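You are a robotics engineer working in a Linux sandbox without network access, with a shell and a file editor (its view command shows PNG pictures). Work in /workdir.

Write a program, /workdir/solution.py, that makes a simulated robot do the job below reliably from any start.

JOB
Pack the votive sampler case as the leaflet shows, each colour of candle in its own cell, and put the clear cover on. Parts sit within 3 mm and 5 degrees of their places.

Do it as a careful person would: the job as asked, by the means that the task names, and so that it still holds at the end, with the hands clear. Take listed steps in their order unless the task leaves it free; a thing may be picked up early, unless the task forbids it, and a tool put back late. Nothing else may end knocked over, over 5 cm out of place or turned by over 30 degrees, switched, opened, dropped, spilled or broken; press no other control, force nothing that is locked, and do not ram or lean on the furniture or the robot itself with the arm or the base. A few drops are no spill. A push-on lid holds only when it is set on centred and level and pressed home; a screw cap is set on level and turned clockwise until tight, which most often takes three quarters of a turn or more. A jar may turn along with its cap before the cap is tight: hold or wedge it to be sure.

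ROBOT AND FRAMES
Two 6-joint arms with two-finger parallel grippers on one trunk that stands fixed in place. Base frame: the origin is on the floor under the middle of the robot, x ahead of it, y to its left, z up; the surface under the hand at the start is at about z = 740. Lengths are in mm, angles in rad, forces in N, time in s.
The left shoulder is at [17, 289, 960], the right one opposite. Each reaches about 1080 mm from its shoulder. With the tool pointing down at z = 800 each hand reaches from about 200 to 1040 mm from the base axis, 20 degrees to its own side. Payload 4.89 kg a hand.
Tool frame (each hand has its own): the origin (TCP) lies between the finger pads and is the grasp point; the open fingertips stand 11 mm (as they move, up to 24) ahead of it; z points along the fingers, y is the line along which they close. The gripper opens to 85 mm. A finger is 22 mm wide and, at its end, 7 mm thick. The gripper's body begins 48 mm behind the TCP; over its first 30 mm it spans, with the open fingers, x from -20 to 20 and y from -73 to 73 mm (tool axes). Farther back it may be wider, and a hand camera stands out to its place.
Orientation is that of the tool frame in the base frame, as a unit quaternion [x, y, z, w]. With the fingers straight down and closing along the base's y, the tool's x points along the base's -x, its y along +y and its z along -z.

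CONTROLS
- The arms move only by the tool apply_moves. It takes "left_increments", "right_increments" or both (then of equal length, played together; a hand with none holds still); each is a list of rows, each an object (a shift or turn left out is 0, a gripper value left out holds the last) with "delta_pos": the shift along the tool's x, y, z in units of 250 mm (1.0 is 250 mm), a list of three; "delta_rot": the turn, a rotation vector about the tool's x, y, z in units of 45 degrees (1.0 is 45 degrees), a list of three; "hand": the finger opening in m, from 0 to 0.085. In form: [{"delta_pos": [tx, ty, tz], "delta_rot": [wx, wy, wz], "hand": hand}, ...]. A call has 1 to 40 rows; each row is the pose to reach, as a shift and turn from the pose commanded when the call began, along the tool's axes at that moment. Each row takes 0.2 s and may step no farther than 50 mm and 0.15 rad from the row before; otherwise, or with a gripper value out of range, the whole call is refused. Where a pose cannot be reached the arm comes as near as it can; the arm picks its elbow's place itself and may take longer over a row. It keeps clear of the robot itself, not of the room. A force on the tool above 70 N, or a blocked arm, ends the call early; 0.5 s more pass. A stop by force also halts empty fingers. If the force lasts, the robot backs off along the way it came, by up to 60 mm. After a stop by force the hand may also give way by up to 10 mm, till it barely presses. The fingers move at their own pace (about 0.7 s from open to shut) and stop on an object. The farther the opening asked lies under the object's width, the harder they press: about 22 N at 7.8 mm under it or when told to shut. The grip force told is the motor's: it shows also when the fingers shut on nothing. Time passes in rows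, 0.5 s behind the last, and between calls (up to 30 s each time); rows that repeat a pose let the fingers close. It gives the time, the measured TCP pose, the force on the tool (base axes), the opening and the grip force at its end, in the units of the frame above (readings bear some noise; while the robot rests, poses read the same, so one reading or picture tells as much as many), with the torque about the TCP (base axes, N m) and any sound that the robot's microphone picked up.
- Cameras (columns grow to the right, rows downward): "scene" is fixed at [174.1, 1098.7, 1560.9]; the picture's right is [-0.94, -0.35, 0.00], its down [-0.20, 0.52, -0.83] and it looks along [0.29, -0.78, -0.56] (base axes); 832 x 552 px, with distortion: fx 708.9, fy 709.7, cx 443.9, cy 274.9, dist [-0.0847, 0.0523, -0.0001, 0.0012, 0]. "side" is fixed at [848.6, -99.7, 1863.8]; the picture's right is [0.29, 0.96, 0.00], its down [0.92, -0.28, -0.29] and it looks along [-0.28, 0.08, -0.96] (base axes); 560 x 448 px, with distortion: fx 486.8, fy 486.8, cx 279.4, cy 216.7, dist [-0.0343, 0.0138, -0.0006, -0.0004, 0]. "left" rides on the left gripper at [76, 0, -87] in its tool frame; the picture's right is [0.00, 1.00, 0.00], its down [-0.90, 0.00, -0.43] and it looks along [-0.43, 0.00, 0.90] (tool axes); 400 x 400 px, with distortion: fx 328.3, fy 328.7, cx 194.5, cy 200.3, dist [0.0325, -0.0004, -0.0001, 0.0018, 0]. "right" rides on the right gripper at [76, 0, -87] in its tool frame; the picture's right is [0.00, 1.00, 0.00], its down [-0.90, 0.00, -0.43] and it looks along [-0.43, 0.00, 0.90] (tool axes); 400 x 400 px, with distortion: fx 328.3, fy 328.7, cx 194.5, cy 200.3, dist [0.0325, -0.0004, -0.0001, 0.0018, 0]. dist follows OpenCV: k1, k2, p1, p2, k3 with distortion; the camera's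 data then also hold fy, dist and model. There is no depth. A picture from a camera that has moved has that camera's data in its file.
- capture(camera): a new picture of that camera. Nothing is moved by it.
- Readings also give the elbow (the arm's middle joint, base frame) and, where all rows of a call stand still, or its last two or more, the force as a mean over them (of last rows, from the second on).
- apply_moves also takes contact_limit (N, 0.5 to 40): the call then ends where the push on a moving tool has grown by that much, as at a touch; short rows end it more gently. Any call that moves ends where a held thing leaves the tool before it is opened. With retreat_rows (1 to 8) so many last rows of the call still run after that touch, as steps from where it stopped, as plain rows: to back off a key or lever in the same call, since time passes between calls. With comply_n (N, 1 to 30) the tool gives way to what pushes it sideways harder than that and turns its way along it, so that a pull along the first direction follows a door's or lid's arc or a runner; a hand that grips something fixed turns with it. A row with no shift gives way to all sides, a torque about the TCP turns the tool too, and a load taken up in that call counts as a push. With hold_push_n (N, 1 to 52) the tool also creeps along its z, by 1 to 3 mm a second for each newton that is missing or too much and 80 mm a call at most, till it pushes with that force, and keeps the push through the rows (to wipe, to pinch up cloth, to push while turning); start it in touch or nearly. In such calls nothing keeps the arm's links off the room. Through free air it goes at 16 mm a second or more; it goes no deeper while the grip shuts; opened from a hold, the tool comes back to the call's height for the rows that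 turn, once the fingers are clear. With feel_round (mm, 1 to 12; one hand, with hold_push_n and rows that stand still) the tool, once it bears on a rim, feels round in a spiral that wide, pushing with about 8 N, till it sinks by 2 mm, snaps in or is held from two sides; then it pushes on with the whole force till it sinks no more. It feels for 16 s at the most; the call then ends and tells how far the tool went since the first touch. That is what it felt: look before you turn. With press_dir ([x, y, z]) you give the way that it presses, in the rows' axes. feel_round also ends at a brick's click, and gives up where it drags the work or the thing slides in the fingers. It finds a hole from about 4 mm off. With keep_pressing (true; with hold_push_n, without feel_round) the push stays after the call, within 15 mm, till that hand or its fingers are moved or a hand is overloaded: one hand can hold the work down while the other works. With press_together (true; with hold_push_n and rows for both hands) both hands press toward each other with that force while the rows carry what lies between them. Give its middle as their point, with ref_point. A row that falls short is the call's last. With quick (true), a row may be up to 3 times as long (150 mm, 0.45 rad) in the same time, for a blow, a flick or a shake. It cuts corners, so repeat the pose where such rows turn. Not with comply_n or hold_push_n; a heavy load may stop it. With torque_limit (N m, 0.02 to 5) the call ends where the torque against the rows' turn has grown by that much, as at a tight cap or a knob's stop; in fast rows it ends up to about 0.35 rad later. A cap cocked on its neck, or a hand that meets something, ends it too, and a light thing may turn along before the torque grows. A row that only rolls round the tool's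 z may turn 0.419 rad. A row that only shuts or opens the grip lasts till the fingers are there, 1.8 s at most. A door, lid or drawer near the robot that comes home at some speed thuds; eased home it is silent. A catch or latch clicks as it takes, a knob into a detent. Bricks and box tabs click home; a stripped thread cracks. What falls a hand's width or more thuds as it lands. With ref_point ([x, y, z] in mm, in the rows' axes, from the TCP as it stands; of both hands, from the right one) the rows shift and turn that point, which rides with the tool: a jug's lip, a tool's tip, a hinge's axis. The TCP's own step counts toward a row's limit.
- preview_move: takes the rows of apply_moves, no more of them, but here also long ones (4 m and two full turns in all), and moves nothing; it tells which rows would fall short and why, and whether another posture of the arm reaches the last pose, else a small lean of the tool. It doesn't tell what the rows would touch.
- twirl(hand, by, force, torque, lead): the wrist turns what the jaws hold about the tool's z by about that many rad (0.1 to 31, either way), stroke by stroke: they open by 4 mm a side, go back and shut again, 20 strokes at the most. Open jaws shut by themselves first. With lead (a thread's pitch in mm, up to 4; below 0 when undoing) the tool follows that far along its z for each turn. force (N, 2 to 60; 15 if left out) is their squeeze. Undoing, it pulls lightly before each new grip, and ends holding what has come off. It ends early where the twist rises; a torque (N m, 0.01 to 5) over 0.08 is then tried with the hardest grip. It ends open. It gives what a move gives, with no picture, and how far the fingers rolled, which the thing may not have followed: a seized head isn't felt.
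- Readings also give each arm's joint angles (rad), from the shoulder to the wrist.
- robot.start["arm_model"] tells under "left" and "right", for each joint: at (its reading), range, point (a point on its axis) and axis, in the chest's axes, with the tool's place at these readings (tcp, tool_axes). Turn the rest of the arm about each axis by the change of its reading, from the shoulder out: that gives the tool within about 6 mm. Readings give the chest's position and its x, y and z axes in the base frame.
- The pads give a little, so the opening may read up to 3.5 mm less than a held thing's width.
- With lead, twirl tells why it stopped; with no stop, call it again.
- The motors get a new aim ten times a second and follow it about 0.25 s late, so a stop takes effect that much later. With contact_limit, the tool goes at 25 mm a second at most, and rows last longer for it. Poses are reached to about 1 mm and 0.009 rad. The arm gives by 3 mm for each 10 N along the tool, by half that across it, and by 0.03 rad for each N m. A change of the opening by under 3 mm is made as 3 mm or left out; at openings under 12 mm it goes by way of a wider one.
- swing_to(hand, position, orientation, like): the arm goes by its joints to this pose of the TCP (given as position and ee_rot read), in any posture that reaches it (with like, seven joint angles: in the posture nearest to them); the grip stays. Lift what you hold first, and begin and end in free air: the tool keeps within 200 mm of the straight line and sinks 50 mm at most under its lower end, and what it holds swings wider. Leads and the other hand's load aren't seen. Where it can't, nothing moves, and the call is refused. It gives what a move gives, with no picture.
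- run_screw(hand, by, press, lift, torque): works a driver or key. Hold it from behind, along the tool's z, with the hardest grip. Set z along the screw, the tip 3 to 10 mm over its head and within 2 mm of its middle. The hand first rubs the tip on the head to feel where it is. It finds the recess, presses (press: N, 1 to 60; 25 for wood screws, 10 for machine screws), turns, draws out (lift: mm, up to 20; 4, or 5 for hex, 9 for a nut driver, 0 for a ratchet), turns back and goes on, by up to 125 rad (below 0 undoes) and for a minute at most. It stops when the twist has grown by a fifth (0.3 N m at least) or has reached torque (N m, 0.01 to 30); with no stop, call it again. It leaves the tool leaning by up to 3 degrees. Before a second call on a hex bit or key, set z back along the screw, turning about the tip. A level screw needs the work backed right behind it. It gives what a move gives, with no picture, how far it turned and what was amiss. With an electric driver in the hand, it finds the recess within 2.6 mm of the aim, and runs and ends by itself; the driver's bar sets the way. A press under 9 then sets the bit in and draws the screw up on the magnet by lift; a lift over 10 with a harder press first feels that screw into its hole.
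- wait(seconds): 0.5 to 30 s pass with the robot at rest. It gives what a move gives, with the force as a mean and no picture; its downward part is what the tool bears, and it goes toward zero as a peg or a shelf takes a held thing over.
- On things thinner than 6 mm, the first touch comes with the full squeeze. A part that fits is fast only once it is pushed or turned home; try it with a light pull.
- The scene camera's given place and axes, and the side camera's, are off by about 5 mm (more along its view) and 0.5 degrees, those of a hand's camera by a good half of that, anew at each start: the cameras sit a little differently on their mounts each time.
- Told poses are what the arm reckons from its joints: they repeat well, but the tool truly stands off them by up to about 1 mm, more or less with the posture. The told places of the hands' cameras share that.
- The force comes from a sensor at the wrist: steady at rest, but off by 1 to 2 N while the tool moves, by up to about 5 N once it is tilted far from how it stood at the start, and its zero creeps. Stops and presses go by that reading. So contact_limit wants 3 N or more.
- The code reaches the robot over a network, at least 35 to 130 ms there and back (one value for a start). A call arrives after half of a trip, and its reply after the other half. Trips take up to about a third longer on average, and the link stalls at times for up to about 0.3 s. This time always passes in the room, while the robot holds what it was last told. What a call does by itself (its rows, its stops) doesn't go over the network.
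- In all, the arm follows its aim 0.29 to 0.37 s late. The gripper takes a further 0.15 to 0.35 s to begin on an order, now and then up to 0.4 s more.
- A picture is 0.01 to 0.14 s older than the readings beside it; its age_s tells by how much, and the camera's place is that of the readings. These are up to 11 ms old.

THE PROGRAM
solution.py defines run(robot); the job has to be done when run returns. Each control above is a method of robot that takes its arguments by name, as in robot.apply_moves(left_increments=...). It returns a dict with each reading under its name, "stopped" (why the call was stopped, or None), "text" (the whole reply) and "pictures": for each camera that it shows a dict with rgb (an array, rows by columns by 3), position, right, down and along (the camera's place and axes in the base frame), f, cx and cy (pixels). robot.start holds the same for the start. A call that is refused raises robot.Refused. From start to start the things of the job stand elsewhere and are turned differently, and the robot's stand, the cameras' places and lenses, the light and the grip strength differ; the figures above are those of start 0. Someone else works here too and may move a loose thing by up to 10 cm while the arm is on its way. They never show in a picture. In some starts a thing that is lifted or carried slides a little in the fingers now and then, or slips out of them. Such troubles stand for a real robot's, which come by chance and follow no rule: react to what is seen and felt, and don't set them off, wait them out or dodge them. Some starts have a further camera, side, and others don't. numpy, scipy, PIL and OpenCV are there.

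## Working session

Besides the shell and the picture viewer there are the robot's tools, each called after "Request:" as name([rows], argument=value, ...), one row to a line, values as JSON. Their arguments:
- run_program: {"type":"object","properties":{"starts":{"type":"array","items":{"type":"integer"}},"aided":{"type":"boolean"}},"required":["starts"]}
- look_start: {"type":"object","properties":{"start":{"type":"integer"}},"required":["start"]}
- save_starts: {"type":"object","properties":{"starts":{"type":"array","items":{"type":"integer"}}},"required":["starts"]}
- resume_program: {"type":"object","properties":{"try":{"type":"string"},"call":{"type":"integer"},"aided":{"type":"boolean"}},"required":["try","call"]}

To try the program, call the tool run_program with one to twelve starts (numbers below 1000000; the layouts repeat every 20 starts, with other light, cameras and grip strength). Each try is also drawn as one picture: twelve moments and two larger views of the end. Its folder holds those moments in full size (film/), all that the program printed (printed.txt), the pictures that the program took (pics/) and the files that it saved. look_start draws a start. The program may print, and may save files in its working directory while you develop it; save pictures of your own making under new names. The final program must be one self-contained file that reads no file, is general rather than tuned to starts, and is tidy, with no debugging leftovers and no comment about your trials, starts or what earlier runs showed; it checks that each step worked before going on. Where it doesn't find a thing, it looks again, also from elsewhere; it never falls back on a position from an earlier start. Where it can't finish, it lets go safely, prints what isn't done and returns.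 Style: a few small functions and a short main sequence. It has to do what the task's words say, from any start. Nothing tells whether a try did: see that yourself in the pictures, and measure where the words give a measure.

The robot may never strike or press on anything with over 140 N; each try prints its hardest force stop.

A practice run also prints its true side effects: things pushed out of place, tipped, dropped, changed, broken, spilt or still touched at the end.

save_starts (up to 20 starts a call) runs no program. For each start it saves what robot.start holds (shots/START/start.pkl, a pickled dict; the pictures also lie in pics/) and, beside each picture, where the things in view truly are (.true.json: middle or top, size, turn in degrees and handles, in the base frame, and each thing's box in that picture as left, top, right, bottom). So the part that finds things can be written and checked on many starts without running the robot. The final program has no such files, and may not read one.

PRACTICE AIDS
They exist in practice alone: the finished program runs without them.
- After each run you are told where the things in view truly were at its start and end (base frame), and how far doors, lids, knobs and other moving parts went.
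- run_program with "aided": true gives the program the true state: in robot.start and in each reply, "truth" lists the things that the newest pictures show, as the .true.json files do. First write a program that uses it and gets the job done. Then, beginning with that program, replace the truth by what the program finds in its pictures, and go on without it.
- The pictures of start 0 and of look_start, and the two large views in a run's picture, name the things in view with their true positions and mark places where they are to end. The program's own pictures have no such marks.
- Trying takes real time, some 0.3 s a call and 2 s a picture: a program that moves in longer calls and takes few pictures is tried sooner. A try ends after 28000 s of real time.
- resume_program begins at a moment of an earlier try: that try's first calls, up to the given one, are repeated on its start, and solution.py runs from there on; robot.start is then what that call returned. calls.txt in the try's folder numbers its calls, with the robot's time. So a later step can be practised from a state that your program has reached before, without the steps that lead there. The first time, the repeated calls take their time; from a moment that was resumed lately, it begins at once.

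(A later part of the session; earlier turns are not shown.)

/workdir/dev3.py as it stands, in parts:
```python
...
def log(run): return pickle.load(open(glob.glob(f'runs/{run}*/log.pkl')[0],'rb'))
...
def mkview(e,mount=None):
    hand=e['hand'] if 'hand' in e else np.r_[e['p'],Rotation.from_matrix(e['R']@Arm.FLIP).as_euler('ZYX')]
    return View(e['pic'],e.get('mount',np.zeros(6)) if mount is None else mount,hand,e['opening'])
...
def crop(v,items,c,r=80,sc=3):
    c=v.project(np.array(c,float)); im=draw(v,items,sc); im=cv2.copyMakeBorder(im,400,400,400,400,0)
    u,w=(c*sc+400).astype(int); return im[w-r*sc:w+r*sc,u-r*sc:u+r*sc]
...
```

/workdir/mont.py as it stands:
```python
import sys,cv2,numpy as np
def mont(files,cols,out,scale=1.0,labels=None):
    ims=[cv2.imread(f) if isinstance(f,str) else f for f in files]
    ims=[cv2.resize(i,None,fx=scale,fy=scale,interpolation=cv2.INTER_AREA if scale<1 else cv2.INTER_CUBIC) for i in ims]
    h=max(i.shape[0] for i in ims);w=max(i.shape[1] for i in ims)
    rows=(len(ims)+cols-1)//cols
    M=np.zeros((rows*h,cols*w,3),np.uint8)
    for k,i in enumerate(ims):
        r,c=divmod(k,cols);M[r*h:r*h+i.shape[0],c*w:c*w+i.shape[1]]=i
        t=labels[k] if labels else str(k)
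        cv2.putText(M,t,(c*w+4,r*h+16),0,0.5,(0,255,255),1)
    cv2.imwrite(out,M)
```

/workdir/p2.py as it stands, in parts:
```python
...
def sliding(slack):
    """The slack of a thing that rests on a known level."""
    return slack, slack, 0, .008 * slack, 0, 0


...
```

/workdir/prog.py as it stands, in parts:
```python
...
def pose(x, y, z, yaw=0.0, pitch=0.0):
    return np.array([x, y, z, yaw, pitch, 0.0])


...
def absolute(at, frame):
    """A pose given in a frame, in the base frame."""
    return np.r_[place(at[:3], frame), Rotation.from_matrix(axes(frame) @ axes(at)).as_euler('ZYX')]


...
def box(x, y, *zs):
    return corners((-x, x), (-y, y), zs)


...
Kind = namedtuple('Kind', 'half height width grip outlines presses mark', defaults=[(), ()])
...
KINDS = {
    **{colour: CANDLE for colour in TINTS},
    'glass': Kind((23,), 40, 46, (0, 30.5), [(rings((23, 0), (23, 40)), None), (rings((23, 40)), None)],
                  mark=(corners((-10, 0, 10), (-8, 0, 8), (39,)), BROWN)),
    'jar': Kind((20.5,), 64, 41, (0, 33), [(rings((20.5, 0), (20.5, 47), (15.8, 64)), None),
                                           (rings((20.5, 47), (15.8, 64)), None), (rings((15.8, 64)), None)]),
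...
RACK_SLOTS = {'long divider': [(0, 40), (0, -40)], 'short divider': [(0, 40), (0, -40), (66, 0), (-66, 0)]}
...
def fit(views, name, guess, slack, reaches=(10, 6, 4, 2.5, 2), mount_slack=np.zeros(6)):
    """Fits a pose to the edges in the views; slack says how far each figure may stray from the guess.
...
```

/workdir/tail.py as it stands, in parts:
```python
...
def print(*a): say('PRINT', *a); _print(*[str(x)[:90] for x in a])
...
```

```bash
cd /workdir; sed -n '420,$p' p2.py
```

```text
            arm.go(backed(absolute(grasp, thing.at), distance))
        if arm.feel(absolute(grasp, thing.at), beyond=3 * thing.lying) > 2:
            raise Setback(f'the fingers met something over the {thing.name}')
        arm.grip(thing, thing.at, thing.width)
        arm.go(raised(arm.at, 30), raised(arm.at, HOVER))
        return arm

    def hand_over(self, giver):
        """Holds out a thing that lay on its side, half upright, for the other hand to take by its top."""
        thing, taker, kind = giver.load, self.other(giver), giver.load.kind
        turn = np.pi / 2 if thing.round else np.pi * (local(np.zeros(3), giver.hold)[0] * kind.grip[0] > 0)
        grasp = pose(*kind.grip[0] * heading(turn)[:2], kind.grip[1] + fingertip(kind.width), turn)
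        meetings = [np.array([500, 0, 920, yaw + (giver.side < 0) * np.pi, 0, np.pi / 4]) for yaw in np.linspace(-.6, .6, 7)]
        meeting = min(meetings, key=lambda at: max(2, abs(giver.posture(giver.aim_for(at))[1]),
                                                   abs(taker.posture(absolute(grasp, at))[1])) + abs(np.sin(at[3])) / 9)
        self.travel(giver, giver.aim_for(meeting))
        at = absolute(giver.hold, giver.at)
        aim = absolute(grasp, at)
        taker.open(kind.width + 20)
        taker.go(backed(aim, 160), backed(aim, 30))
        if taker.feel(aim) > 2:
            raise Setback(f'the fingers met something over the {thing.name}')
        taker.grip(thing, absolute(pose(0, 0, 0, turn), at), kind.width)
        giver.open(thing.width + 20)
        giver.load, thing.at = None, pose(*thing.at[:2], TABLE)
        giver.go(backed(giver.at, HOVER))
        return taker

    def free_place(self, arm):
        """A hand's pose that stands its load on a free part of the table, where it can be gripped again from above."""
        thing, half, others = arm.load, arm.load.kind.half, self.obstacles(arm.load)
        spine, margin = box(half[0] - half[-1], 0, 0), half[-1] + 38
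        places, easy = GRID[::8, ::8] + UP * TABLE, (arm.at[:3] + arm.shoulder + (500, -200 * arm.side, 0)) / 2
        for xyz in sorted(places[self.room.clearance(others, places) > margin], key=lambda xyz: np.linalg.norm(xyz - easy)):
            goals = [pose(*xyz, yaw) for yaw in np.arange(-3, 3, .25)]
            aims = [arm.aim_for(goal) for goal in goals if self.room.clearance(others, place(spine, goal)).min() > margin]
            thing.at = pose(*xyz)
            choice, again = self.plan([arm], aims, thing), self.plan([arm], thing.grasps(), thing)
            if choice and again and tilt(again[1]) < .1:
                return choice[1]
        raise Setback(f'there is no room for the {thing.name}')

    def set_down(self, arm, aim):
        self.travel(arm, raised(aim, HOVER))
        arm.feel(aim, beyond=10)
        arm.release(TABLE)

    def square_up(self, arm, seat):
        """Presses a held divider on the case's wall.  That levels it between the fingers and tells how high it sits."""
        wall = pose(0, 60, 34, seat[3]) if arm.load.name == 'long divider' else pose(119, 0, 34, seat[3])
        aim = arm.aim_for(absolute(wall, self.case.at))
        arm.go(raised(aim, 45))
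        arm.hold[2] -= arm.feel(aim, 12, beyond=15)
        arm.go(raised(arm.at, 15))

    def insert(self, arm, seat):
        """Lowers the load into its seat, round things with the fingers in the cell's corners.  Lets go if it went in."""
        thing, case = arm.load, self.case
        seats = [seat + pose(0, 0, 0, k * np.pi / 4) for k in ((1, 3, 5, 7) if thing.round else (0, 4))]
        seat = min(seats, key=lambda s: abs(wrap(s[3] + case.at[3] - arm.azimuth(case.at))))

        def over(height):
            return raised(arm.aim_for(absolute(seat, case.at)), height)

        yaw = seat[3] + case.at[3]
        self.travel(arm, pose(*case.at[:2] - 40 * heading(yaw)[:2], 945, yaw))
        views = [arm.look_past_load()]
        self.check(views, case)
        if thing.name in RACK_SLOTS:
            self.square_up(arm, seat)
        arm.go(over(HOVER))
        if arm.feel(over(44)) < 2:
            self.check(views + [arm.look_past_load()], case, 1.5)
            arm.go(over(38))
            if thing.name in RACK_SLOTS:
                arm.ease(over(10)[2])
            if arm.feel(over(0), beyond=8) < 8 and arm.spans(thing.width):
                return arm.release(TABLE + seat[2])
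        arm.go(raised(arm.at, HOVER))

    def press_home(self, arm, thing, seat):
        """Presses on its top with shut fingers.  Returns whether that lies as low as it should."""
        goal = absolute(seat, self.case.at)
        arm.open(0)
        for _ in range(2):
            heights = []
            for x in thing.kind.presses:
                top = pose(*place((x, 0, thing.kind.height + fingertip(0)), goal), arm.at[3])
                arm.go(raised(top, 36))
                heights.append(arm.feel(top, 12, beyond=6))
                arm.go(raised(top, 36))
            if np.abs(heights).max() < 2.5:
                return True
        return False

    def sits_right(self, arm, thing, seat):
        """Whether a round thing is seen in its seat."""
        self.check([arm.look()], thing, 2)
        return np.linalg.norm((relative(thing.at, self.case.at) - seat)[:2]) < 2

    def pack(self, name, seat):
        """Brings a thing of that name into its seat, taking it up again if need be."""
        arm = next((arm for arm in self.arms if arm.load), None)
        loose = [t for t in self.things if t.name == name and not t.packed]
        thing = arm.load if arm else min(loose, key=lambda t: self.case.gap(t.at[:3]))
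        for _ in range(5):
            if not (arm and arm.load):
                arm = self.pick(thing)
            if thing.lying:
                arm = self.hand_over(arm)
            if name in RACK_SLOTS or max(tilt(arm.hold), tilt(thing.at)) < .12:
                self.insert(arm, seat)
            if not arm.load:
                thing.packed = (self.sits_right if thing.round else self.press_home)(arm, thing, seat)
            elif not arm.spans(thing.width):
                raise Setback(f'the {name} has slipped out')
            elif name not in RACK_SLOTS:
                self.set_down(arm, self.free_place(arm))
            if thing.packed:
                return
        raise Setback(f'the {name} does not go into its seat')

    def back_off(self):
        """Takes the hands clear."""
        for arm in sorted(self.arms, key=lambda arm: bool(arm.load)):
            if arm.load and not arm.spans(arm.load.width):
                arm.load = None
            if arm.at[2] < 1000:
                if not arm.load:
                    arm.open(min(85, arm.read('opening') + 12))
                arm.go(backed(arm.at, HOVER))
            self.park(arm)

    def give_up(self):
        """Puts back what is still held."""
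        self.back_off()
        for arm in self.arms:
            if arm.load:
                self.set_down(arm, arm.aim_for(arm.load.at))
        self.back_off()


def run(robot):
    packer, steps = Packer(robot), list(STEPS)
    for attempt in range(16):
        try:
            packer.back_off()
            if not steps:
                return print('The case is packed and covered.')
            packer.take_stock(suspect=attempt and steps[0][0])
            while steps:
                packer.pack(*steps[0])
                steps.pop(0)
        except (Setback, robot.Refused) as setback:
            print('Setback:', setback)
    with suppress(Setback, robot.Refused):
        packer.give_up()
    print('Not packed:', ', '.join(name for name, _ in steps) or 'nothing')
```

```bash
cd /workdir; ls; ls runs | tail -30; cat tail.py; cat mk.sh mkdrop.sh; ls runs/024_start66 runs/024_start66/film; cat runs/024_start66/printed.txt | head -50
```

```text
__pycache__
base.py
col.py
dev.py
dev2.py
dev3.py
dev4.py
drop.py
e1.py
fit_case.py
geo.py
mk.sh
mkdrop.sh
mont.py
mounts.pkl
p1.py
p1_old.py
p1_v2.py
p1_vision.py
p2.py
p2_v2.py
pics
prog.py
runs
shots
solution.py
start0
t_after.py
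t_cal.py
t_close.py
t_det.py
t_div.py
t_f.py
t_inv.py
t_inv2.py
t_inv3.py
t_leaf.py
t_p2.py
t_phys.py
t_plan.py
t_prof.py
t_q.py
t_re.py
t_reg.py
t_room.py
t_shape.py
t_show.py
t_slip.py
t_survey.py
t_wall.py
t_x.py
t_zoom.py
tail.py
v
vis.py
worlds.pkl
013_start55
013_start56
014_start56
015_start56
016_start56
017_start56
018_start40
018_start41
019_start40
020_start40
020_start41
021_start40
021_start42
021_start50
022_start40
022_start50
023_start40
023_start50
024_start57
024_start58
024_start59
024_start60
024_start61
024_start62
024_start63
024_start64
024_start65
024_start66
024_start67
024_start68


# ======== development hooks
import pickle, time, traceback, functools
np.set_printoptions(precision=1, suppress=True, linewidth=200)
LOG, STATE = [], dict(t=0, call=0, ctx=[], truth=None)
TRACE = []
def say(*a): TRACE.append(' '.join(map(str, ['%4.0f c%-3d' % (STATE['t'], STATE['call']), *a])))
_print = print
def print(*a): say('PRINT', *a); _print(*[str(x)[:90] for x in a])
def fmt(at): return '(%.1f %.1f %.1f | %.1f %.1f %.1f)' % (*at[:3], *np.degrees(at[3:6]))
def trace(cls, name, show=None):
    f = getattr(cls, name)
    @functools.wraps(f)
    def g(self, *a, **k):
        STATE['ctx'].append(name)
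        try: r = f(self, *a, **k)
        finally: STATE['ctx'].pop()
        if show: show(self, r, *a, **k)
        return r
    setattr(cls, name, g)
_play = Arm.play
def play(self, rows, **k):
    r = _play(self, rows, **k); STATE['t'] = self.reading['time_s']; STATE['call'] += 1
    snd = [l for l in self.reading['text'].split('\n') if 'sound' in l.lower() or 'heard' in l.lower()]
    if snd or (r and 'changed by as much' not in r): say('!! STOP', STATE['ctx'], r, snd, fmt(self.at), self.read('opening'))
    return r
Arm.play = play
def look(self):
    r = self.robot.capture(camera=self.name); STATE['call'] += 1
    v = View(r['pictures'][self.name], self.mount, self.at, self.read('opening'))
    t = r.get('truth'); t = t['things'] if isinstance(t, dict) else t
    v.entry = dict(tag='/'.join(STATE['ctx']), side=self.name, pic=v.picture, hand=self.at, opening=self.read('opening'), mount=self.mount, truth=t, fits=[], n=len(LOG), call=STATE['call'], load=self.load and (self.load.name, self.hold))
    LOG.append(v.entry)
    return v
Arm.look = look
TRUE = {'case': 'sampler case', 'glass': 'votive glass', **{c: 'votive candle' for c in COLOURS}}
def err(entry, name, at):
    ts = [t for t in entry['truth'] or [] if t['name'] == TRUE.get(name, name)]
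    if not ts: return ''
    mid = place((0, 0, 27 if name in COLOURS else KINDS[name].height / 2), at)
    t = min(ts, key=lambda t: np.linalg.norm(mid - t['centre']))
    d = mid - t['centre']
    return ' err %s tilt %s' % (d @ axes(pose(0, 0, 0, entry['hand'][3])), t['tilt']) if np.linalg.norm(d) < 35 else ''
_measure = measure
def measure(views, name, guess, slack):
    at, q = _measure(views, name, guess, slack)
    e = views[-1].entry; e['fits'].append(dict(name=name, guess=guess.copy(), at=at.copy(), q=q, slack=slack, blocked=list(views[-1].blocked), ns=[v.entry['n'] for v in views]))
    say('   #%d %s %s q%.2f d%s%s' % (e['n'], name, fmt(at), q, np.r_[local(at[:3], guess), np.degrees(at[3:5] - guess[3:5])], err(e, name, at)))
    return at, q
trace(Arm, 'ease', lambda s, r, h: say('   ease %.1f' % (s.at[2] - h)))
trace(Packer, 'hand_over', lambda s, r, a: say('handed over', r.name, fmt(r.at), r.read('opening')))
trace(Packer, 'drag_clear', lambda s, r, t: say('dragged', t.name))
trace(Arm, 'feel', lambda s, r, *a, **k: say('   feel %.1f %s F%s' % (r, 'touch' if s.reading['stopped'] else '', s.read('force'))))
trace(Packer, 'take_stock', lambda s, r, *a, **k: say('stock', ' '.join('%s%s' % (t.name, t.at[:2].round() if tilt(t.at) < .01 else fmt(t.at)) for t in s.things if not t.packed and (len(TRACE) < 3 or t.name in ('case', k.get('suspect'))))))
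trace(Packer, 'pick', lambda s, r, t: say('picked', t.name, r.name, fmt(r.at), r.read('opening')))
for n in ('tour', 'calibrate', 'insert', 'back_off'): trace(Packer, n)
trace(Packer, 'set_down', lambda s, r, a, aim: say('set down', fmt(a.at)))
for n in ('sits_right', 'press_home'): trace(Packer, n, lambda s, r, a, t, seat: say('seated', t.name, r, (relative(t.at, s.case.at) - seat)[:2]))
trace(Packer, 'pack')
_resting = resting
def resting(views, name, near):
    at, q = _resting(views, name, near); e = views[-1].entry
    for v in views: v.entry['fits'].append(dict(name=name, guess=near.copy(), at=at.copy(), q=q, slack=None, ns=[v.entry['n'] for v in views], resting=True))
    say('   resting? #%d' % e['n'], name, fmt(near), '->', fmt(at), '%.2f' % q, err(e, name, at)); return at, q
trace(Packer, 'examine')
_run = run
def run(robot):
    try: _run(robot)
    except Exception: say(traceback.format_exc()); _print(traceback.format_exc()[-600:])
    finally: pickle.dump(LOG, open('log.pkl', 'wb')); say('END cpu %.0f' % time.process_time()); open('trace.txt', 'w').write('\n'.join(TRACE) + '\n')
cd /workdir; cat p1.py p2.py > prog.py; cat p1.py p2.py tail.py > solution.py; python3 -m py_compile solution.py
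cd /workdir; sh mk.sh; cat drop.py >> solution.py; echo "DROP=$1; KEEP=$2" >> solution.py; python3 -m py_compile solution.py
runs/024_start66:
calls.txt
film
film.png
log.pkl
pics
printed.txt
solution.py
trace.txt

runs/024_start66/film:
00_0s.png
01_47s.png
02_113s.png
03_163s.png
04_255s.png
05_418s.png
06_654s.png
07_858s.png
08_1058s.png
09_1237s.png
10_1521s.png
11_1825s.png
Setback: the left arm stopped in row 5 (left hand): the held thing left the tool; the commanded pos
Setback: there is no way to grip the short divider
Setback: there is no way to grip the short divider
Setback: there is no way to grip the short divider
Setback: there is no way to grip the short divider
Setback: there is no way to grip the short divider
Setback: there is no way to grip the short divider
Setback: there is no way to grip the short divider
Setback: there is no way to grip the short divider
Setback: there is no way to grip the short divider
Setback: there is no way to grip the short divider
Setback: there is no way to grip the short divider
Setback: there is no way to grip the short divider
Setback: there is no way to grip the short divider
Setback: there is no way to grip the short divider
Setback: there is no way to grip the short divider
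Not packed: short divider, short divider, short divider, glass, glass, glass, glass, glass, glass, gla
```

View /workdir/runs/024_start66/film.png

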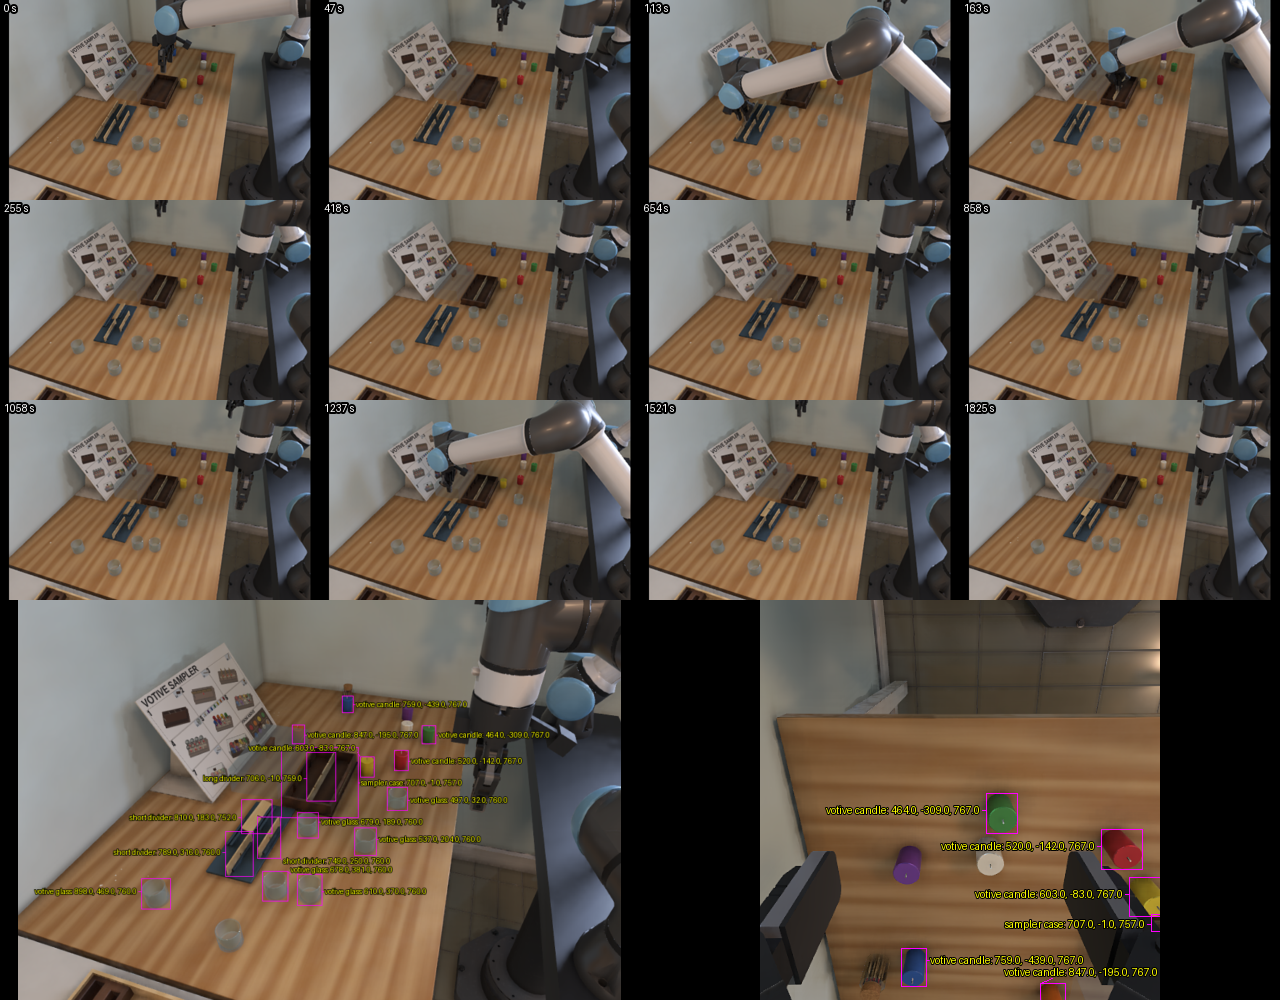

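```bash
cd /workdir; head -60 runs/024_start66/trace.txt | cut -c1-230; echo ....; grep -n -A45 "left the tool" runs/024_start60/trace.txt | cut -c1-230 | head -90; cat drop.py; cat dev3.py | head -60
```

```text
  94 c59  stock case[707.   1.] rack[825. 281.] cover[860. -11.] red[ 520. -143.] orange[ 846. -196.] yellow[603. -83.] green[ 464. -310.] blue[ 759. -439.] purple[ 548. -437.] white[ 532. -322.] glass[497.  31.] glass[679. 189.] 
 110 c63     #20 long divider (864.1 285.0 746.0 | -85.9 0.0 0.0) q1.00 d[-0.2 -1.3  0.   0.1  0. ] err [-0.  -0.9  0. ] tilt 0
 112 c65     #21 long divider (863.8 285.0 746.0 | -86.0 0.0 0.0) q1.00 d[-0.  -0.2  0.  -0.   0. ] err [-0.1 -1.2  0. ] tilt 0
 115 c67     feel -0.3  F[ 0.5 -0.3  0.1]
 119 c69  picked long divider left (861.3 321.9 857.6 | -86.1 0.0 -0.2) 2.8
 123 c72     #22 long divider (705.6 3.5 908.6 | -90.4 0.0 0.2) q0.92 d[-0.1 -1.   0.   0.   0. ] err [ 0.5 -1.4  0.6] tilt 0
 123 c72     #22 case (706.2 0.7 740.0 | -89.9 0.0 0.0) q0.92 d[ 0.4 -0.9  0.   0.1  0. ] err [ 0.3 -0.8  0. ] tilt 0
 130 c75     feel 0.0 touch F[ 1.2 -1.1  0.9]
 135 c78     feel 0.3  F[ 0.5 -0.5  0.7]
 135 c79     #23 long divider (706.1 0.4 789.4 | -90.2 -0.2 0.1) q1.00 d[ 0.4  0.1 -0.   0.   0. ] err [ 0.6 -0.9 -0.6] tilt 0
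 135 c79     #23 case (706.3 0.9 740.0 | -89.8 0.0 0.0) q0.72 d[-0.1  0.1  0.   0.1  0. ] err [ 0.2 -0.7  0. ] tilt 0
 173 c101    ease -0.8
 174 c102    feel 0.3 touch F[ 0.5 -0.2  1.4]
 184 c107    feel -0.1 touch F[ 0.9 -0.3  2. ]
 190 c110    feel -0.6  F[-1.6 -1.3  9.3]
 193 c112 seated long divider True [-0.3  0.2]
 200 c116    #24 short divider (827.8 216.4 746.0 | -86.0 0.0 0.0) q0.97 d[-0.5 -2.5  0.   0.   0. ] err [-0.4 -0.2  0. ] tilt 0
 202 c119    #25 short divider (827.6 216.4 746.0 | -85.9 0.0 0.0) q0.98 d[ 0.  -0.2  0.   0.1  0. ] err [-0.4 -0.4  0. ] tilt 0
 206 c121    feel -0.4  F[ 0.5 -0.3  1. ]
 209 c123 !! STOP ['pack', 'pick'] stopped in row 5 (left hand): the held thing left the tool; the commanded pose is now the measured one [] (828.8 195.1 857.3 | -86.0 -0.2 -0.3) 0.0
 209 c123 PRINT Setback: the left arm stopped in row 5 (left hand): the held thing left the tool; the commanded pose is now the measured one
 291 c174    resting? #40 short divider (840.3 216.1 746.0 | 91.9 0.0 0.0) -> (832.6 215.3 757.1 | 94.4 -0.4 108.8) 0.81  err [-0.7 -0.1  0.6] tilt 109
 291 c174 stock case[707.   1.] short divider[820. 348.] short divider[784. 279.] short divider(832.6 215.3 757.1 | 94.4 -0.4 108.8)
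 302 c178    feel 4.5 touch F[ 1.1 -0.5  1.7]
 308 c181 dragged short divider
 308 c181 PRINT Setback: there is no way to grip the short divider
 389 c230    resting? #55 short divider (840.6 182.1 746.0 | 93.7 0.0 0.0) -> (833.1 181.2 756.7 | 94.2 -0.4 108.0) 0.78  err [-0.5 -0.7  0.4] tilt 108
 389 c230 stock case[707.   1.] short divider[821. 316.] short divider[785. 248.] short divider(833.1 181.2 756.7 | 94.2 -0.4 108.0)
 400 c234    feel 4.2 touch F[0.6 0.2 1.7]
 406 c237 dragged short divider
 406 c237 PRINT Setback: there is no way to grip the short divider
 490 c289    resting? #70 short divider (825.0 218.6 746.0 | 92.7 0.0 0.0) -> (821.2 217.9 757.1 | 93.6 -0.2 108.6) 0.79  err [-0.1 -0.5  0.7] tilt 108
 490 c289 stock case[707.   1.] short divider[810. 352.] short divider[773. 284.] short divider(821.2 217.9 757.1 | 93.6 -0.2 108.6)
 500 c292    feel 4.1 touch F[1.1 0.2 2.1]
 506 c295 dragged short divider
 506 c295 PRINT Setback: there is no way to grip the short divider
 585 c343    resting? #85 short divider (830.2 185.6 746.0 | 92.6 0.0 0.0) -> (822.4 184.8 756.8 | 93.7 -0.6 107.8) 0.78  err [ 0.1 -0.8  0.5] tilt 108
 585 c343 stock case[707.   0.] short divider[812. 321.] short divider[774. 253.] short divider(822.4 184.8 756.8 | 93.7 -0.6 107.8)
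 595 c346    feel 4.2 touch F[0.8 0.6 1. ]
 601 c349 dragged short divider
 601 c349 PRINT Setback: there is no way to grip the short divider
 689 c404    resting? #100 short divider (826.0 187.0 746.0 | 95.2 0.0 0.0) -> (821.6 168.2 756.7 | 92.7 -0.4 108.3) 0.82  err [-0.2  0.   0.3] tilt 108
 689 c404 stock case[707.  -2.] short divider[811. 318.] short divider[773. 250.] short divider(821.6 168.2 756.7 | 92.7 -0.4 108.3)
 699 c407    feel 4.6 touch F[1.1 0.6 0.8]
 705 c410 dragged short divider
 705 c410 PRINT Setback: there is no way to grip the short divider
 786 c460    resting? #115 short divider (812.0 215.9 746.0 | 91.9 0.0 0.0) -> (809.0 206.0 756.3 | 91.8 -0.1 108.6) 0.78  err [-0.4 -0.5 -0.1] tilt 109
 786 c460 stock case[707.  -2.] short divider[800. 355.] short divider[762. 288.] short divider(809.0 206.0 756.3 | 91.8 -0.1 108.6)
 796 c463    feel 4.6 touch F[0.8 0.3 0.1]
 802 c466 dragged short divider
 802 c466 PRINT Setback: there is no way to grip the short divider
 887 c519    resting? #130 short divider (813.7 184.3 746.0 | 93.4 0.0 0.0) -> (808.7 169.5 757.0 | 91.4 -0.4 108.4) 0.80  err [-0.1 -0.1  0.5] tilt 108
 887 c519 stock case[707.  -2.] short divider[802. 319.] short divider[763. 252.] short divider(808.7 169.5 757.0 | 91.4 -0.4 108.4)
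 898 c523    feel 3.9 touch F[0.7 0.3 0.8]
 904 c526 dragged short divider
 904 c526 PRINT Setback: there is no way to grip the short divider
 990 c580    resting? #145 short divider (752.9 285.6 746.0 | 90.4 0.0 0.0) -> (752.8 285.2 746.0 | 90.3 0.0 0.0) 0.85  err [-0.4 -1.1  0. ] tilt 0
1004 c587    resting? #148 short divider (801.1 209.7 746.0 | 90.1 0.0 0.0) -> (798.1 203.7 757.0 | 90.5 -0.2 108.9) 0.79  err [-0.  -0.4  0.5] tilt 109
1004 c587 stock case[707.  -2.] short divider[793. 352.] short divider[753. 285.] short divider(798.1 203.7 757.0 | 90.5 -0.2 108.9)
1014 c590    feel 4.1 touch F[1.6 0.1 0.5]
....
21: 208 c121 !! STOP ['pack', 'insert'] stopped in row 4 (left hand): the held thing left the tool; the commanded pose is now the measured one [] (728.0 164.3 935.9 | -84.0 -0.3 0.1) 0.0
22: 208 c121 PRINT Setback: the left arm stopped in row 4 (left hand): the held thing left the tool; the commanded pose is now the measured one
23- 290 c172    resting? #40 short divider (826.6 260.1 746.0 | 91.1 0.0 0.0) -> (829.2 249.6 741.8 | 90.8 0.1 -25.8) 0.53 
24- 304 c180    resting? #43 short divider (778.0 191.0 740.0 | 89.4 0.0 0.0) -> (760.4 192.8 749.1 | 90.3 -0.3 68.9) 0.78  err [0.5 0.9 1.1] tilt 69
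25- 304 c180 stock case[609. -27.] short divider[748. 263.] short divider[787. 329.] short divider(760.4 192.8 749.1 | 90.3 -0.3 68.9)
26- 316 c184    feel 2.6 touch F[-0.6 -0.5  1.1]
27- 322 c187 dragged short divider
28- 322 c187 PRINT Setback: there is no way to grip the short divider
29- 405 c238    resting? #58 short divider (826.8 260.9 746.0 | 90.7 0.0 0.0) -> (828.7 277.1 741.2 | -89.1 0.2 25.7) 0.56 
30- 419 c246    resting? #61 short divider (778.0 152.0 740.0 | 89.4 0.0 0.0) -> (761.4 154.4 748.1 | 90.9 0.0 66.4) 0.78  err [0.6 0.1 0.7] tilt 68
31- 419 c246 stock case[609. -27.] short divider[787. 329.] short divider[748. 262.] short divider(761.4 154.4 748.1 | 90.9 0.0 66.4)
32- 430 c250    feel 3.3 touch F[-0.1 -0.3  1.1]
33- 436 c253 dragged short divider
34- 436 c253 PRINT Setback: there is no way to grip the short divider
35- 521 c305    resting? #76 short divider (748.3 262.2 746.0 | 90.9 0.0 0.0) -> (748.1 262.1 746.0 | 90.9 0.0 0.0) 0.87  err [ 0.2 -0.1  0. ] tilt 0
36- 537 c313    resting? #79 short divider (781.7 193.4 746.0 | 90.1 0.0 0.0) -> (758.7 192.8 751.3 | 90.8 0.0 79.4) 0.73  err [-0.3  0.5  1.9] tilt 69
37- 537 c313 stock case[609. -27.] short divider[787. 329.] short divider[748. 262.] short divider(758.7 192.8 751.3 | 90.8 0.0 79.4)
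38- 547 c316    feel 2.9 touch F[-0.4 -0.8  1.4]
39- 553 c319 dragged short divider
40- 553 c319 PRINT Setback: there is no way to grip the short divider
41- 634 c369    resting? #94 short divider (789.5 199.2 746.0 | 90.9 0.0 0.0) -> (760.1 211.9 747.5 | 90.9 0.0 90.0) 0.49 
42- 648 c377    resting? #97 short divider (778.0 152.0 740.0 | 89.4 0.0 0.0) -> (760.5 154.3 748.3 | 90.9 0.0 66.8) 0.79  err [0.1 0.8 1.8] tilt 69
43- 648 c377 stock case[609. -27.] short divider[787. 329.] short divider[748. 262.] short divider(760.5 154.3 748.3 | 90.9 0.0 66.8)
44- 658 c380    feel 2.8 touch F[ 0.4 -0.5  0.8]
45- 664 c383 dragged short divider
46- 664 c383 PRINT Setback: there is no way to grip the short divider
47- 750 c436    resting? #112 short divider (748.4 262.5 746.0 | 90.9 0.0 0.0) -> (748.2 262.2 746.0 | 90.9 0.0 0.0) 0.86  err [ 0.3 -0.1  0. ] tilt 0
48- 766 c444    resting? #115 short divider (782.5 192.9 746.0 | 90.1 0.0 0.0) -> (757.7 192.5 750.6 | 91.0 0.3 77.8) 0.75  err [ 0.8 -0.   1.6] tilt 70
49- 766 c444 stock case[609. -27.] short divider[787. 329.] short divider[748. 262.] short divider(757.7 192.5 750.6 | 91.0 0.3 77.8)
50- 776 c447    feel 3.6 touch F[ 0.2 -0.6  1.1]
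51- 782 c450 dragged short divider
52- 782 c450 PRINT Setback: there is no way to grip the short divider
53- 866 c502    resting? #130 short divider (748.5 262.0 746.0 | 91.0 0.0 0.0) -> (748.4 261.8 746.0 | 91.0 0.0 0.0) 0.89  err [ 0.9 -0.   0. ] tilt 0
54- 881 c510    resting? #133 short divider (826.6 259.6 746.0 | 91.2 0.0 0.0) -> (829.2 249.5 741.6 | 91.7 -1.9 -26.1) 0.53 
55- 894 c517    resting? #136 short divider (775.0 152.0 740.0 | 89.4 0.0 0.0) -> (757.5 154.1 751.0 | 90.7 -0.0 80.4) 0.77  err [ 0.4 -0.1  1.4] tilt 71
56- 894 c517 stock case[609. -27.] short divider[787. 328.] short divider[748. 262.] short divider(757.5 154.1 751.0 | 90.7 -0.0 80.4)
57- 904 c520    feel 3.4 touch F[ 0.1 -0.9  0.9]
58- 910 c523 dragged short divider
59- 910 c523 PRINT Setback: there is no way to grip the short divider
60- 988 c570    resting? #151 short divider (834.0 291.4 746.0 | 91.0 0.0 0.0) -> (829.5 279.0 741.6 | 90.3 1.2 -25.9) 0.53 
61-1002 c578    resting? #154 short divider (775.0 191.0 740.0 | 89.4 0.0 0.0) -> (757.7 190.8 747.6 | 90.7 -0.1 66.6) 0.75  err [-0.2  0.4  1.2] tilt 71
62-1002 c578 stock case[609. -27.] short divider[788. 358.] short divider[749. 292.] short divider(757.7 190.8 747.6 | 90.7 -0.1 66.6)
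63-1014 c582    feel 3.4 touch F[-0.2 -0.6  1.5]
64-1020 c585 dragged short divider
65-1020 c585 PRINT Setback: there is no way to grip the short divider
66-1102 c636    resting? #169 short divider (826.6 296.1 746.0 | 91.1 0.0 0.0) -> (828.5 307.0 742.8 | 91.2 -1.2 -25.9) 0.55 
67-1119 c646    resting? #172 short divider (772.0 170.0 740.0 | 89.4 0.0 0.0) -> (756.3 170.4 750.1 | 91.0 -6.8 80.3) 0.81  err [0.4 0.2 1.5] tilt 76

# ======== recovery practice: lets chosen parts fall once
import random
def practice(robot, names):
    global run
    rng = random.Random(float(robot.start['left_position'][0]) + float(robot.start['pictures']['left']['rgb'].mean()))
    todo = set(names)
    _pack, _pick = Packer.pack, Packer.pick
    seen = set()
    def pack(self, name, seat):
        if name in KEEP and name not in seen:
            down = [t for t in self.things if t.name == name and t.lying]
            if down: self.things = [t for t in self.things if t.name != name or t.lying or t.packed]
            _pack(self, name, seat); seen.add(name)
    def pick(self, thing):
        arm = _pick(self, thing)
        if thing.name in todo and tilt(arm.hold) < .1:
            todo.remove(thing.name)
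            if thing.round:
                arm.go(pose(*(arm.at[:2] + 40 * heading(arm.azimuth(arm.at))[:2]), 825, arm.azimuth(arm.at), rng.uniform(-1.15, -1.0)))
            elif thing.name == 'cover':
                arm.go(arm.at + pose(*(self.case.at - arm.at)[:2] * rng.uniform(.25, .5), 0, rng.uniform(-.3, .3)))
            else:
                arm.go(absolute(pose(rng.uniform(-8, 8), rng.uniform(-12, 12), rng.uniform(-30, 0), rng.uniform(-.1, .1), rng.uniform(-.2, .2)), arm.at))
            arm.open(thing.width + 25); arm.load = None; arm.go(raised(arm.at, 60), pose(*arm.at[:2], 950, arm.at[3]))
            raise Setback('practice drop of the ' + thing.name)
        return arm
    Packer.pack, Packer.pick = pack, pick
_run2 = run
def run(robot):
    practice(robot, DROP); _run2(robot)
import pickle, glob, json
from mont import mont
from prog import *
import prog
np.set_printoptions(precision=2,suppress=True,linewidth=200)
def log(run): return pickle.load(open(glob.glob(f'runs/{run}*/log.pkl')[0],'rb'))
def bgr(rgb): return np.ascontiguousarray(rgb[...,::-1])
def mkview(e,mount=None):
    hand=e['hand'] if 'hand' in e else np.r_[e['p'],Rotation.from_matrix(e['R']@Arm.FLIP).as_euler('ZYX')]
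    return View(e['pic'],e.get('mount',np.zeros(6)) if mount is None else mount,hand,e['opening'])
def draw(v,items=(),scale=1,mask=False):
    im=bgr(v.picture['rgb']).copy()
    if mask:
        m=v.clear()<.5; im[m]=im[m]*.7+(40,0,0)
    im=cv2.resize(im,None,fx=scale,fy=scale,interpolation=cv2.INTER_CUBIC)
    for k,(name,at) in enumerate(items):
        uv=np.vstack([outline(v,h,np.r_[at,np.zeros(6)])[1] for h,c in KINDS[name].outlines])
        for q in (uv+.5)*scale-.5:
            if 0<=q[0]<im.shape[1]-1 and 0<=q[1]<im.shape[0]-1:
                i,j=int(round(q[1])),int(round(q[0])); im[i:i+1+(scale>1),j:j+1+(scale>1)]=[(0,255,0),(255,0,255),(0,255,255)][k%3]
    return im
def show(run,ns,cols=4,scale=1,out='v/a.png'):
    l=log(run); mont([draw(mkview(l[n]),[(f['name'],f['at']) for f in l[n]['fits']],scale) for n in ns],cols,out,labels=[str(n) for n in ns])
def svs(s):
    M=pickle.load(open('mounts.pkl','rb'))
    l=pickle.load(open(glob.glob(f'runs/00[89]_start{20+s}/log.pkl')[0],'rb'))
    return [mkview(e,M[s,e['side']]) for e in l if e['tag']=='survey']
class Fake:
    start={}
def crop(v,items,c,r=80,sc=3):
    c=v.project(np.array(c,float)); im=draw(v,items,sc); im=cv2.copyMakeBorder(im,400,400,400,400,0)
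    u,w=(c*sc+400).astype(int); return im[w-r*sc:w+r*sc,u-r*sc:u+r*sc]
def truepose(e,name,near):
    tn={'case':'sampler case','glass':'votive glass',**{c:'votive candle' for c in COLOURS}}.get(name,name)
    h=27 if name in COLOURS else KINDS[name].height/2
    ts=[t for t in e['truth'] if t['name']==tn]
    if not ts: return None
    t=min(ts,key=lambda t:np.linalg.norm(near[:3]+UP*h-t['centre']))
    if np.linalg.norm(near[:3]+UP*h-t['centre'])>25: return None
    return pose(*(t['centre']-UP*h),near[3]),t['tilt']
```

```bash
cd /workdir; rm -f v/a.png; cat > t_r.py <<'E'
from dev3 import *
ims=[]
for run,ns,c in (('024_start66',(38,39,40),(832,215,750)),('024_start60',(41,42,43),(760,193,750))):
    l=log(run)
    for n in ns:
        ims.append(crop(mkview(l[n]),[],c,r=130,sc=2))
mont(ims,3,'v/a.png')
E
OMP_NUM_THREADS=1 python3 t_r.py
```

```text
(no output)
```

View /workdir/v/a.png

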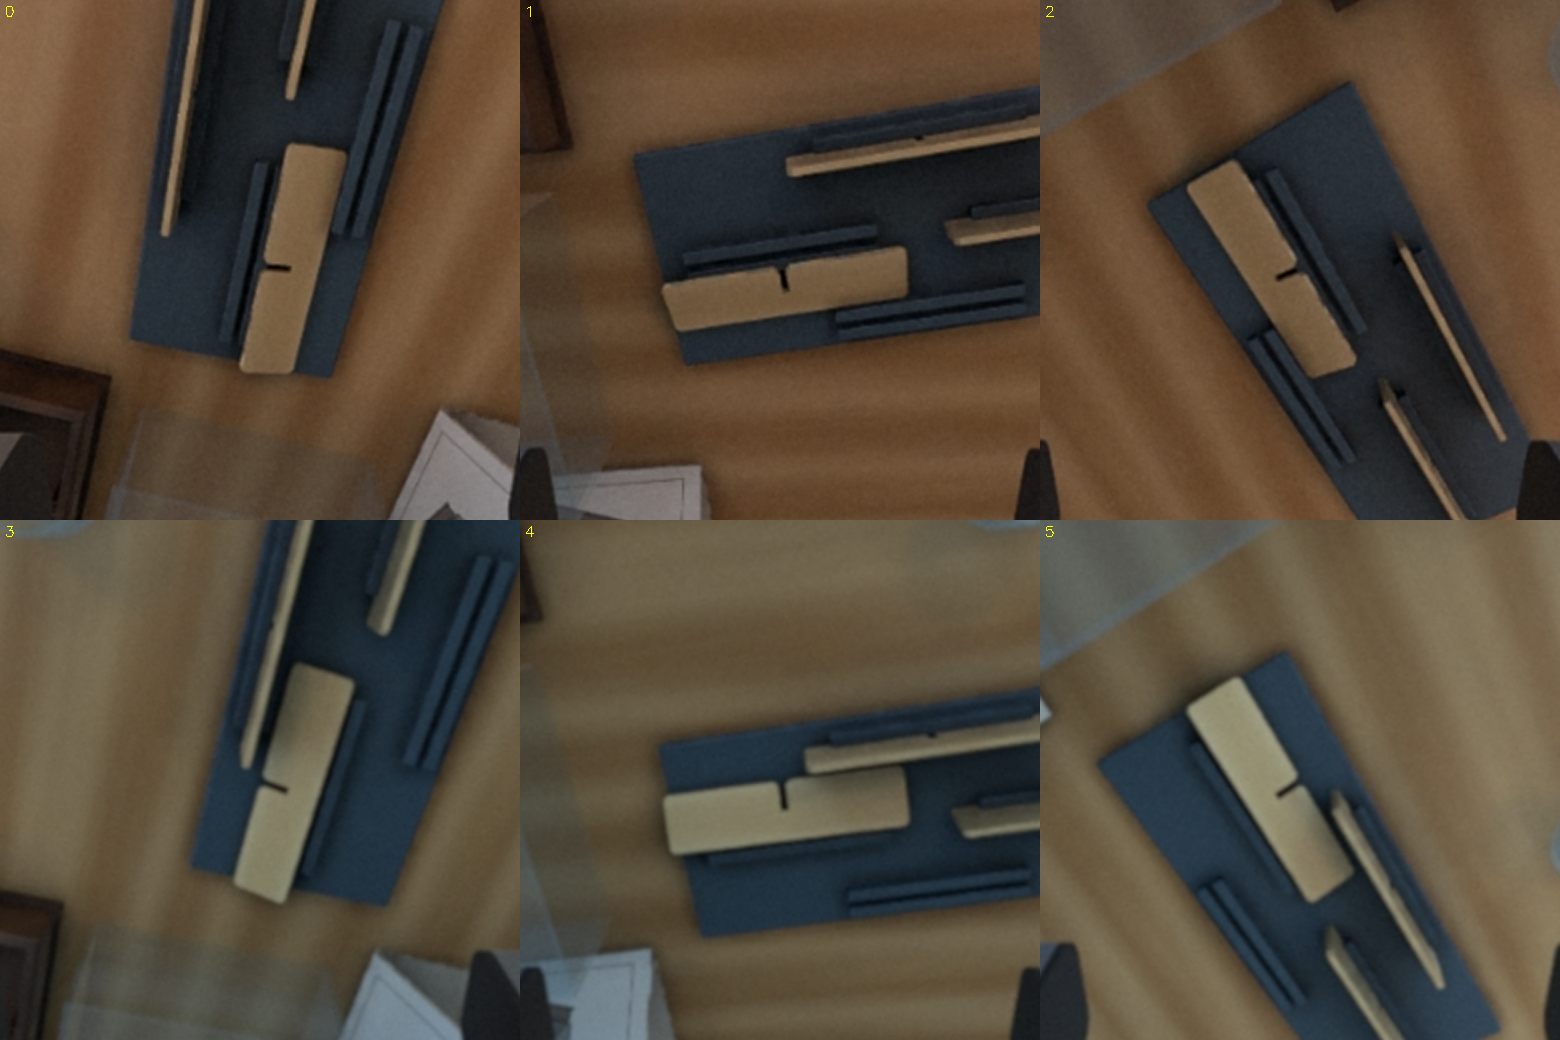

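```bash
cd /workdir; for f in runs/*/trace.txt; do grep -H -B3 "STOP.*left the tool" $f | grep -E "picked|STOP" | sed -e 's/stopped in row/row/; s/: the held thing.*one//' | cut -c6-170; done; rm -f v/a.png; cat > t_r.py <<'E'
from dev3 import *
KINDS['rail']=Kind((45,6.5),10,0,(),[(box(45,6.5,0,10),None),(box(45,6.5,10),None)])
l=log('024_start57')
# views that show the empty rack from close by
ims=[]
l=log('024_start66')
vs=[mkview(l[n]) for n in (38,39,40)]
at,q,_=fit(vs,'rack',pose(825,281,740,np.radians(94)),sliding(6)); print(at,q)
items=[('rack',at)]+[('rail',absolute(pose(x,y,6),at)) for x,y in RACK_SLOTS['short divider']]
for v in vs+[mkview(l[n]) for n in (24,25,20)]: ims.append(crop(v,items,(840,250,750),r=90,sc=3))
mont(ims,3,'v/a.png')
E
OMP_NUM_THREADS=1 python3 t_r.py
```

```text
013_start43/trace.txt: 173 c108 !! STOP ['pack', 'pick'] row 5 (left hand) [] (841.3 248.8 858.0 | -78.9 0.1 -0.2) 0.0
013_start45/trace.txt: 540 c328 !! STOP ['pack', 'pick'] row 5 (left hand) [] (478.8 341.9 866.9 | 14.8 -0.2 -0.0) 34.6
013_start49/trace.txt- 210 c125 picked short divider left (829.9 191.6 858.6 | -91.5 -0.1 -0.4) 2.9
013_start49/trace.txt: 212 c126 !! STOP ['pack', 'insert'] row 4 (left hand) [] (788.8 173.9 937.0 | -88.9 -0.2 -0.1) 0.0
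013_start49/trace.txt- 417 c254 picked glass left (526.6 226.9 867.0 | 0.3 -0.1 0.3) 44.8
013_start49/trace.txt: 419 c255 !! STOP ['pack', 'insert'] row 4 (left hand) ['heard: thud'] (538.2 170.1 938.8 | -11.5 0.3 0.2) 36.0
013_start50/trace.txt: 235 c146 !! STOP ['pack', 'pick'] row 4 (left hand) [] (778.2 291.4 857.4 | 90.2 0.0 -0.2) 0.0
013_start50/trace.txt- 973 c614 picked cover right (781.3 -4.7 913.7 | 85.9 -0.0 -0.2) 13.7
013_start50/trace.txt: 975 c615 !! STOP ['pack', 'insert'] row 8 (right hand) [] (655.1 4.2 940.0 | 41.0 0.3 0.2) 4.3
013_start51/trace.txt: 610 c397 !! STOP ['pack', 'pick'] row 5 (left hand) [] (682.9 238.3 858.5 | 83.5 0.1 0.1) 0.0
020_start40/trace.txt: 620 c345 !! STOP ['pack', 'pick'] row 3 (left hand) [] (772.4 116.4 764.4 | -89.7 0.0 0.0) 18.5
024_start58/trace.txt: 310 c180 !! STOP ['pack', 'pick'] row 4 (left hand) [] (826.0 368.0 858.6 | 89.6 0.3 -0.0) 0.0
024_start59/trace.txt- 211 c120 picked short divider left (868.8 276.2 858.0 | 89.7 0.2 -0.1) 2.7
024_start59/trace.txt: 217 c121 !! STOP ['pack', 'insert'] row 27 (left hand) ['heard: thud'] (562.5 78.5 945.8 | -96.6 0.1 -0.1) 0.0
024_start59/trace.txt: 756 c425 !! STOP ['pack', 'pick'] row 5 (left hand) [] (722.2 400.6 866.9 | 14.4 0.1 0.0) 35.9
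024_start59/trace.txt:1355 c790 !! STOP ['pack', 'pick'] row 5 (right hand) [] (835.8 17.1 914.6 | 84.1 0.2 0.1) 4.3
024_start60/trace.txt- 206 c120 picked short divider left (788.5 174.8 858.1 | -89.0 -0.0 0.2) 2.7
024_start60/trace.txt: 208 c121 !! STOP ['pack', 'insert'] row 4 (left hand) [] (728.0 164.3 935.9 | -84.0 -0.3 0.1) 0.0
024_start66/trace.txt: 209 c123 !! STOP ['pack', 'pick'] row 5 (left hand) [] (828.8 195.1 857.3 | -86.0 -0.2 -0.3) 0.0
024_start67/trace.txt: 614 c385 !! STOP ['pack', 'pick'] row 5 (left hand) ['heard: thud'] (538.7 391.0 867.1 | 13.7 -0.2 -0.1) 34.0
[823.55 282.51 740.     1.62   0.     0.  ] 0.5434782608695652
```

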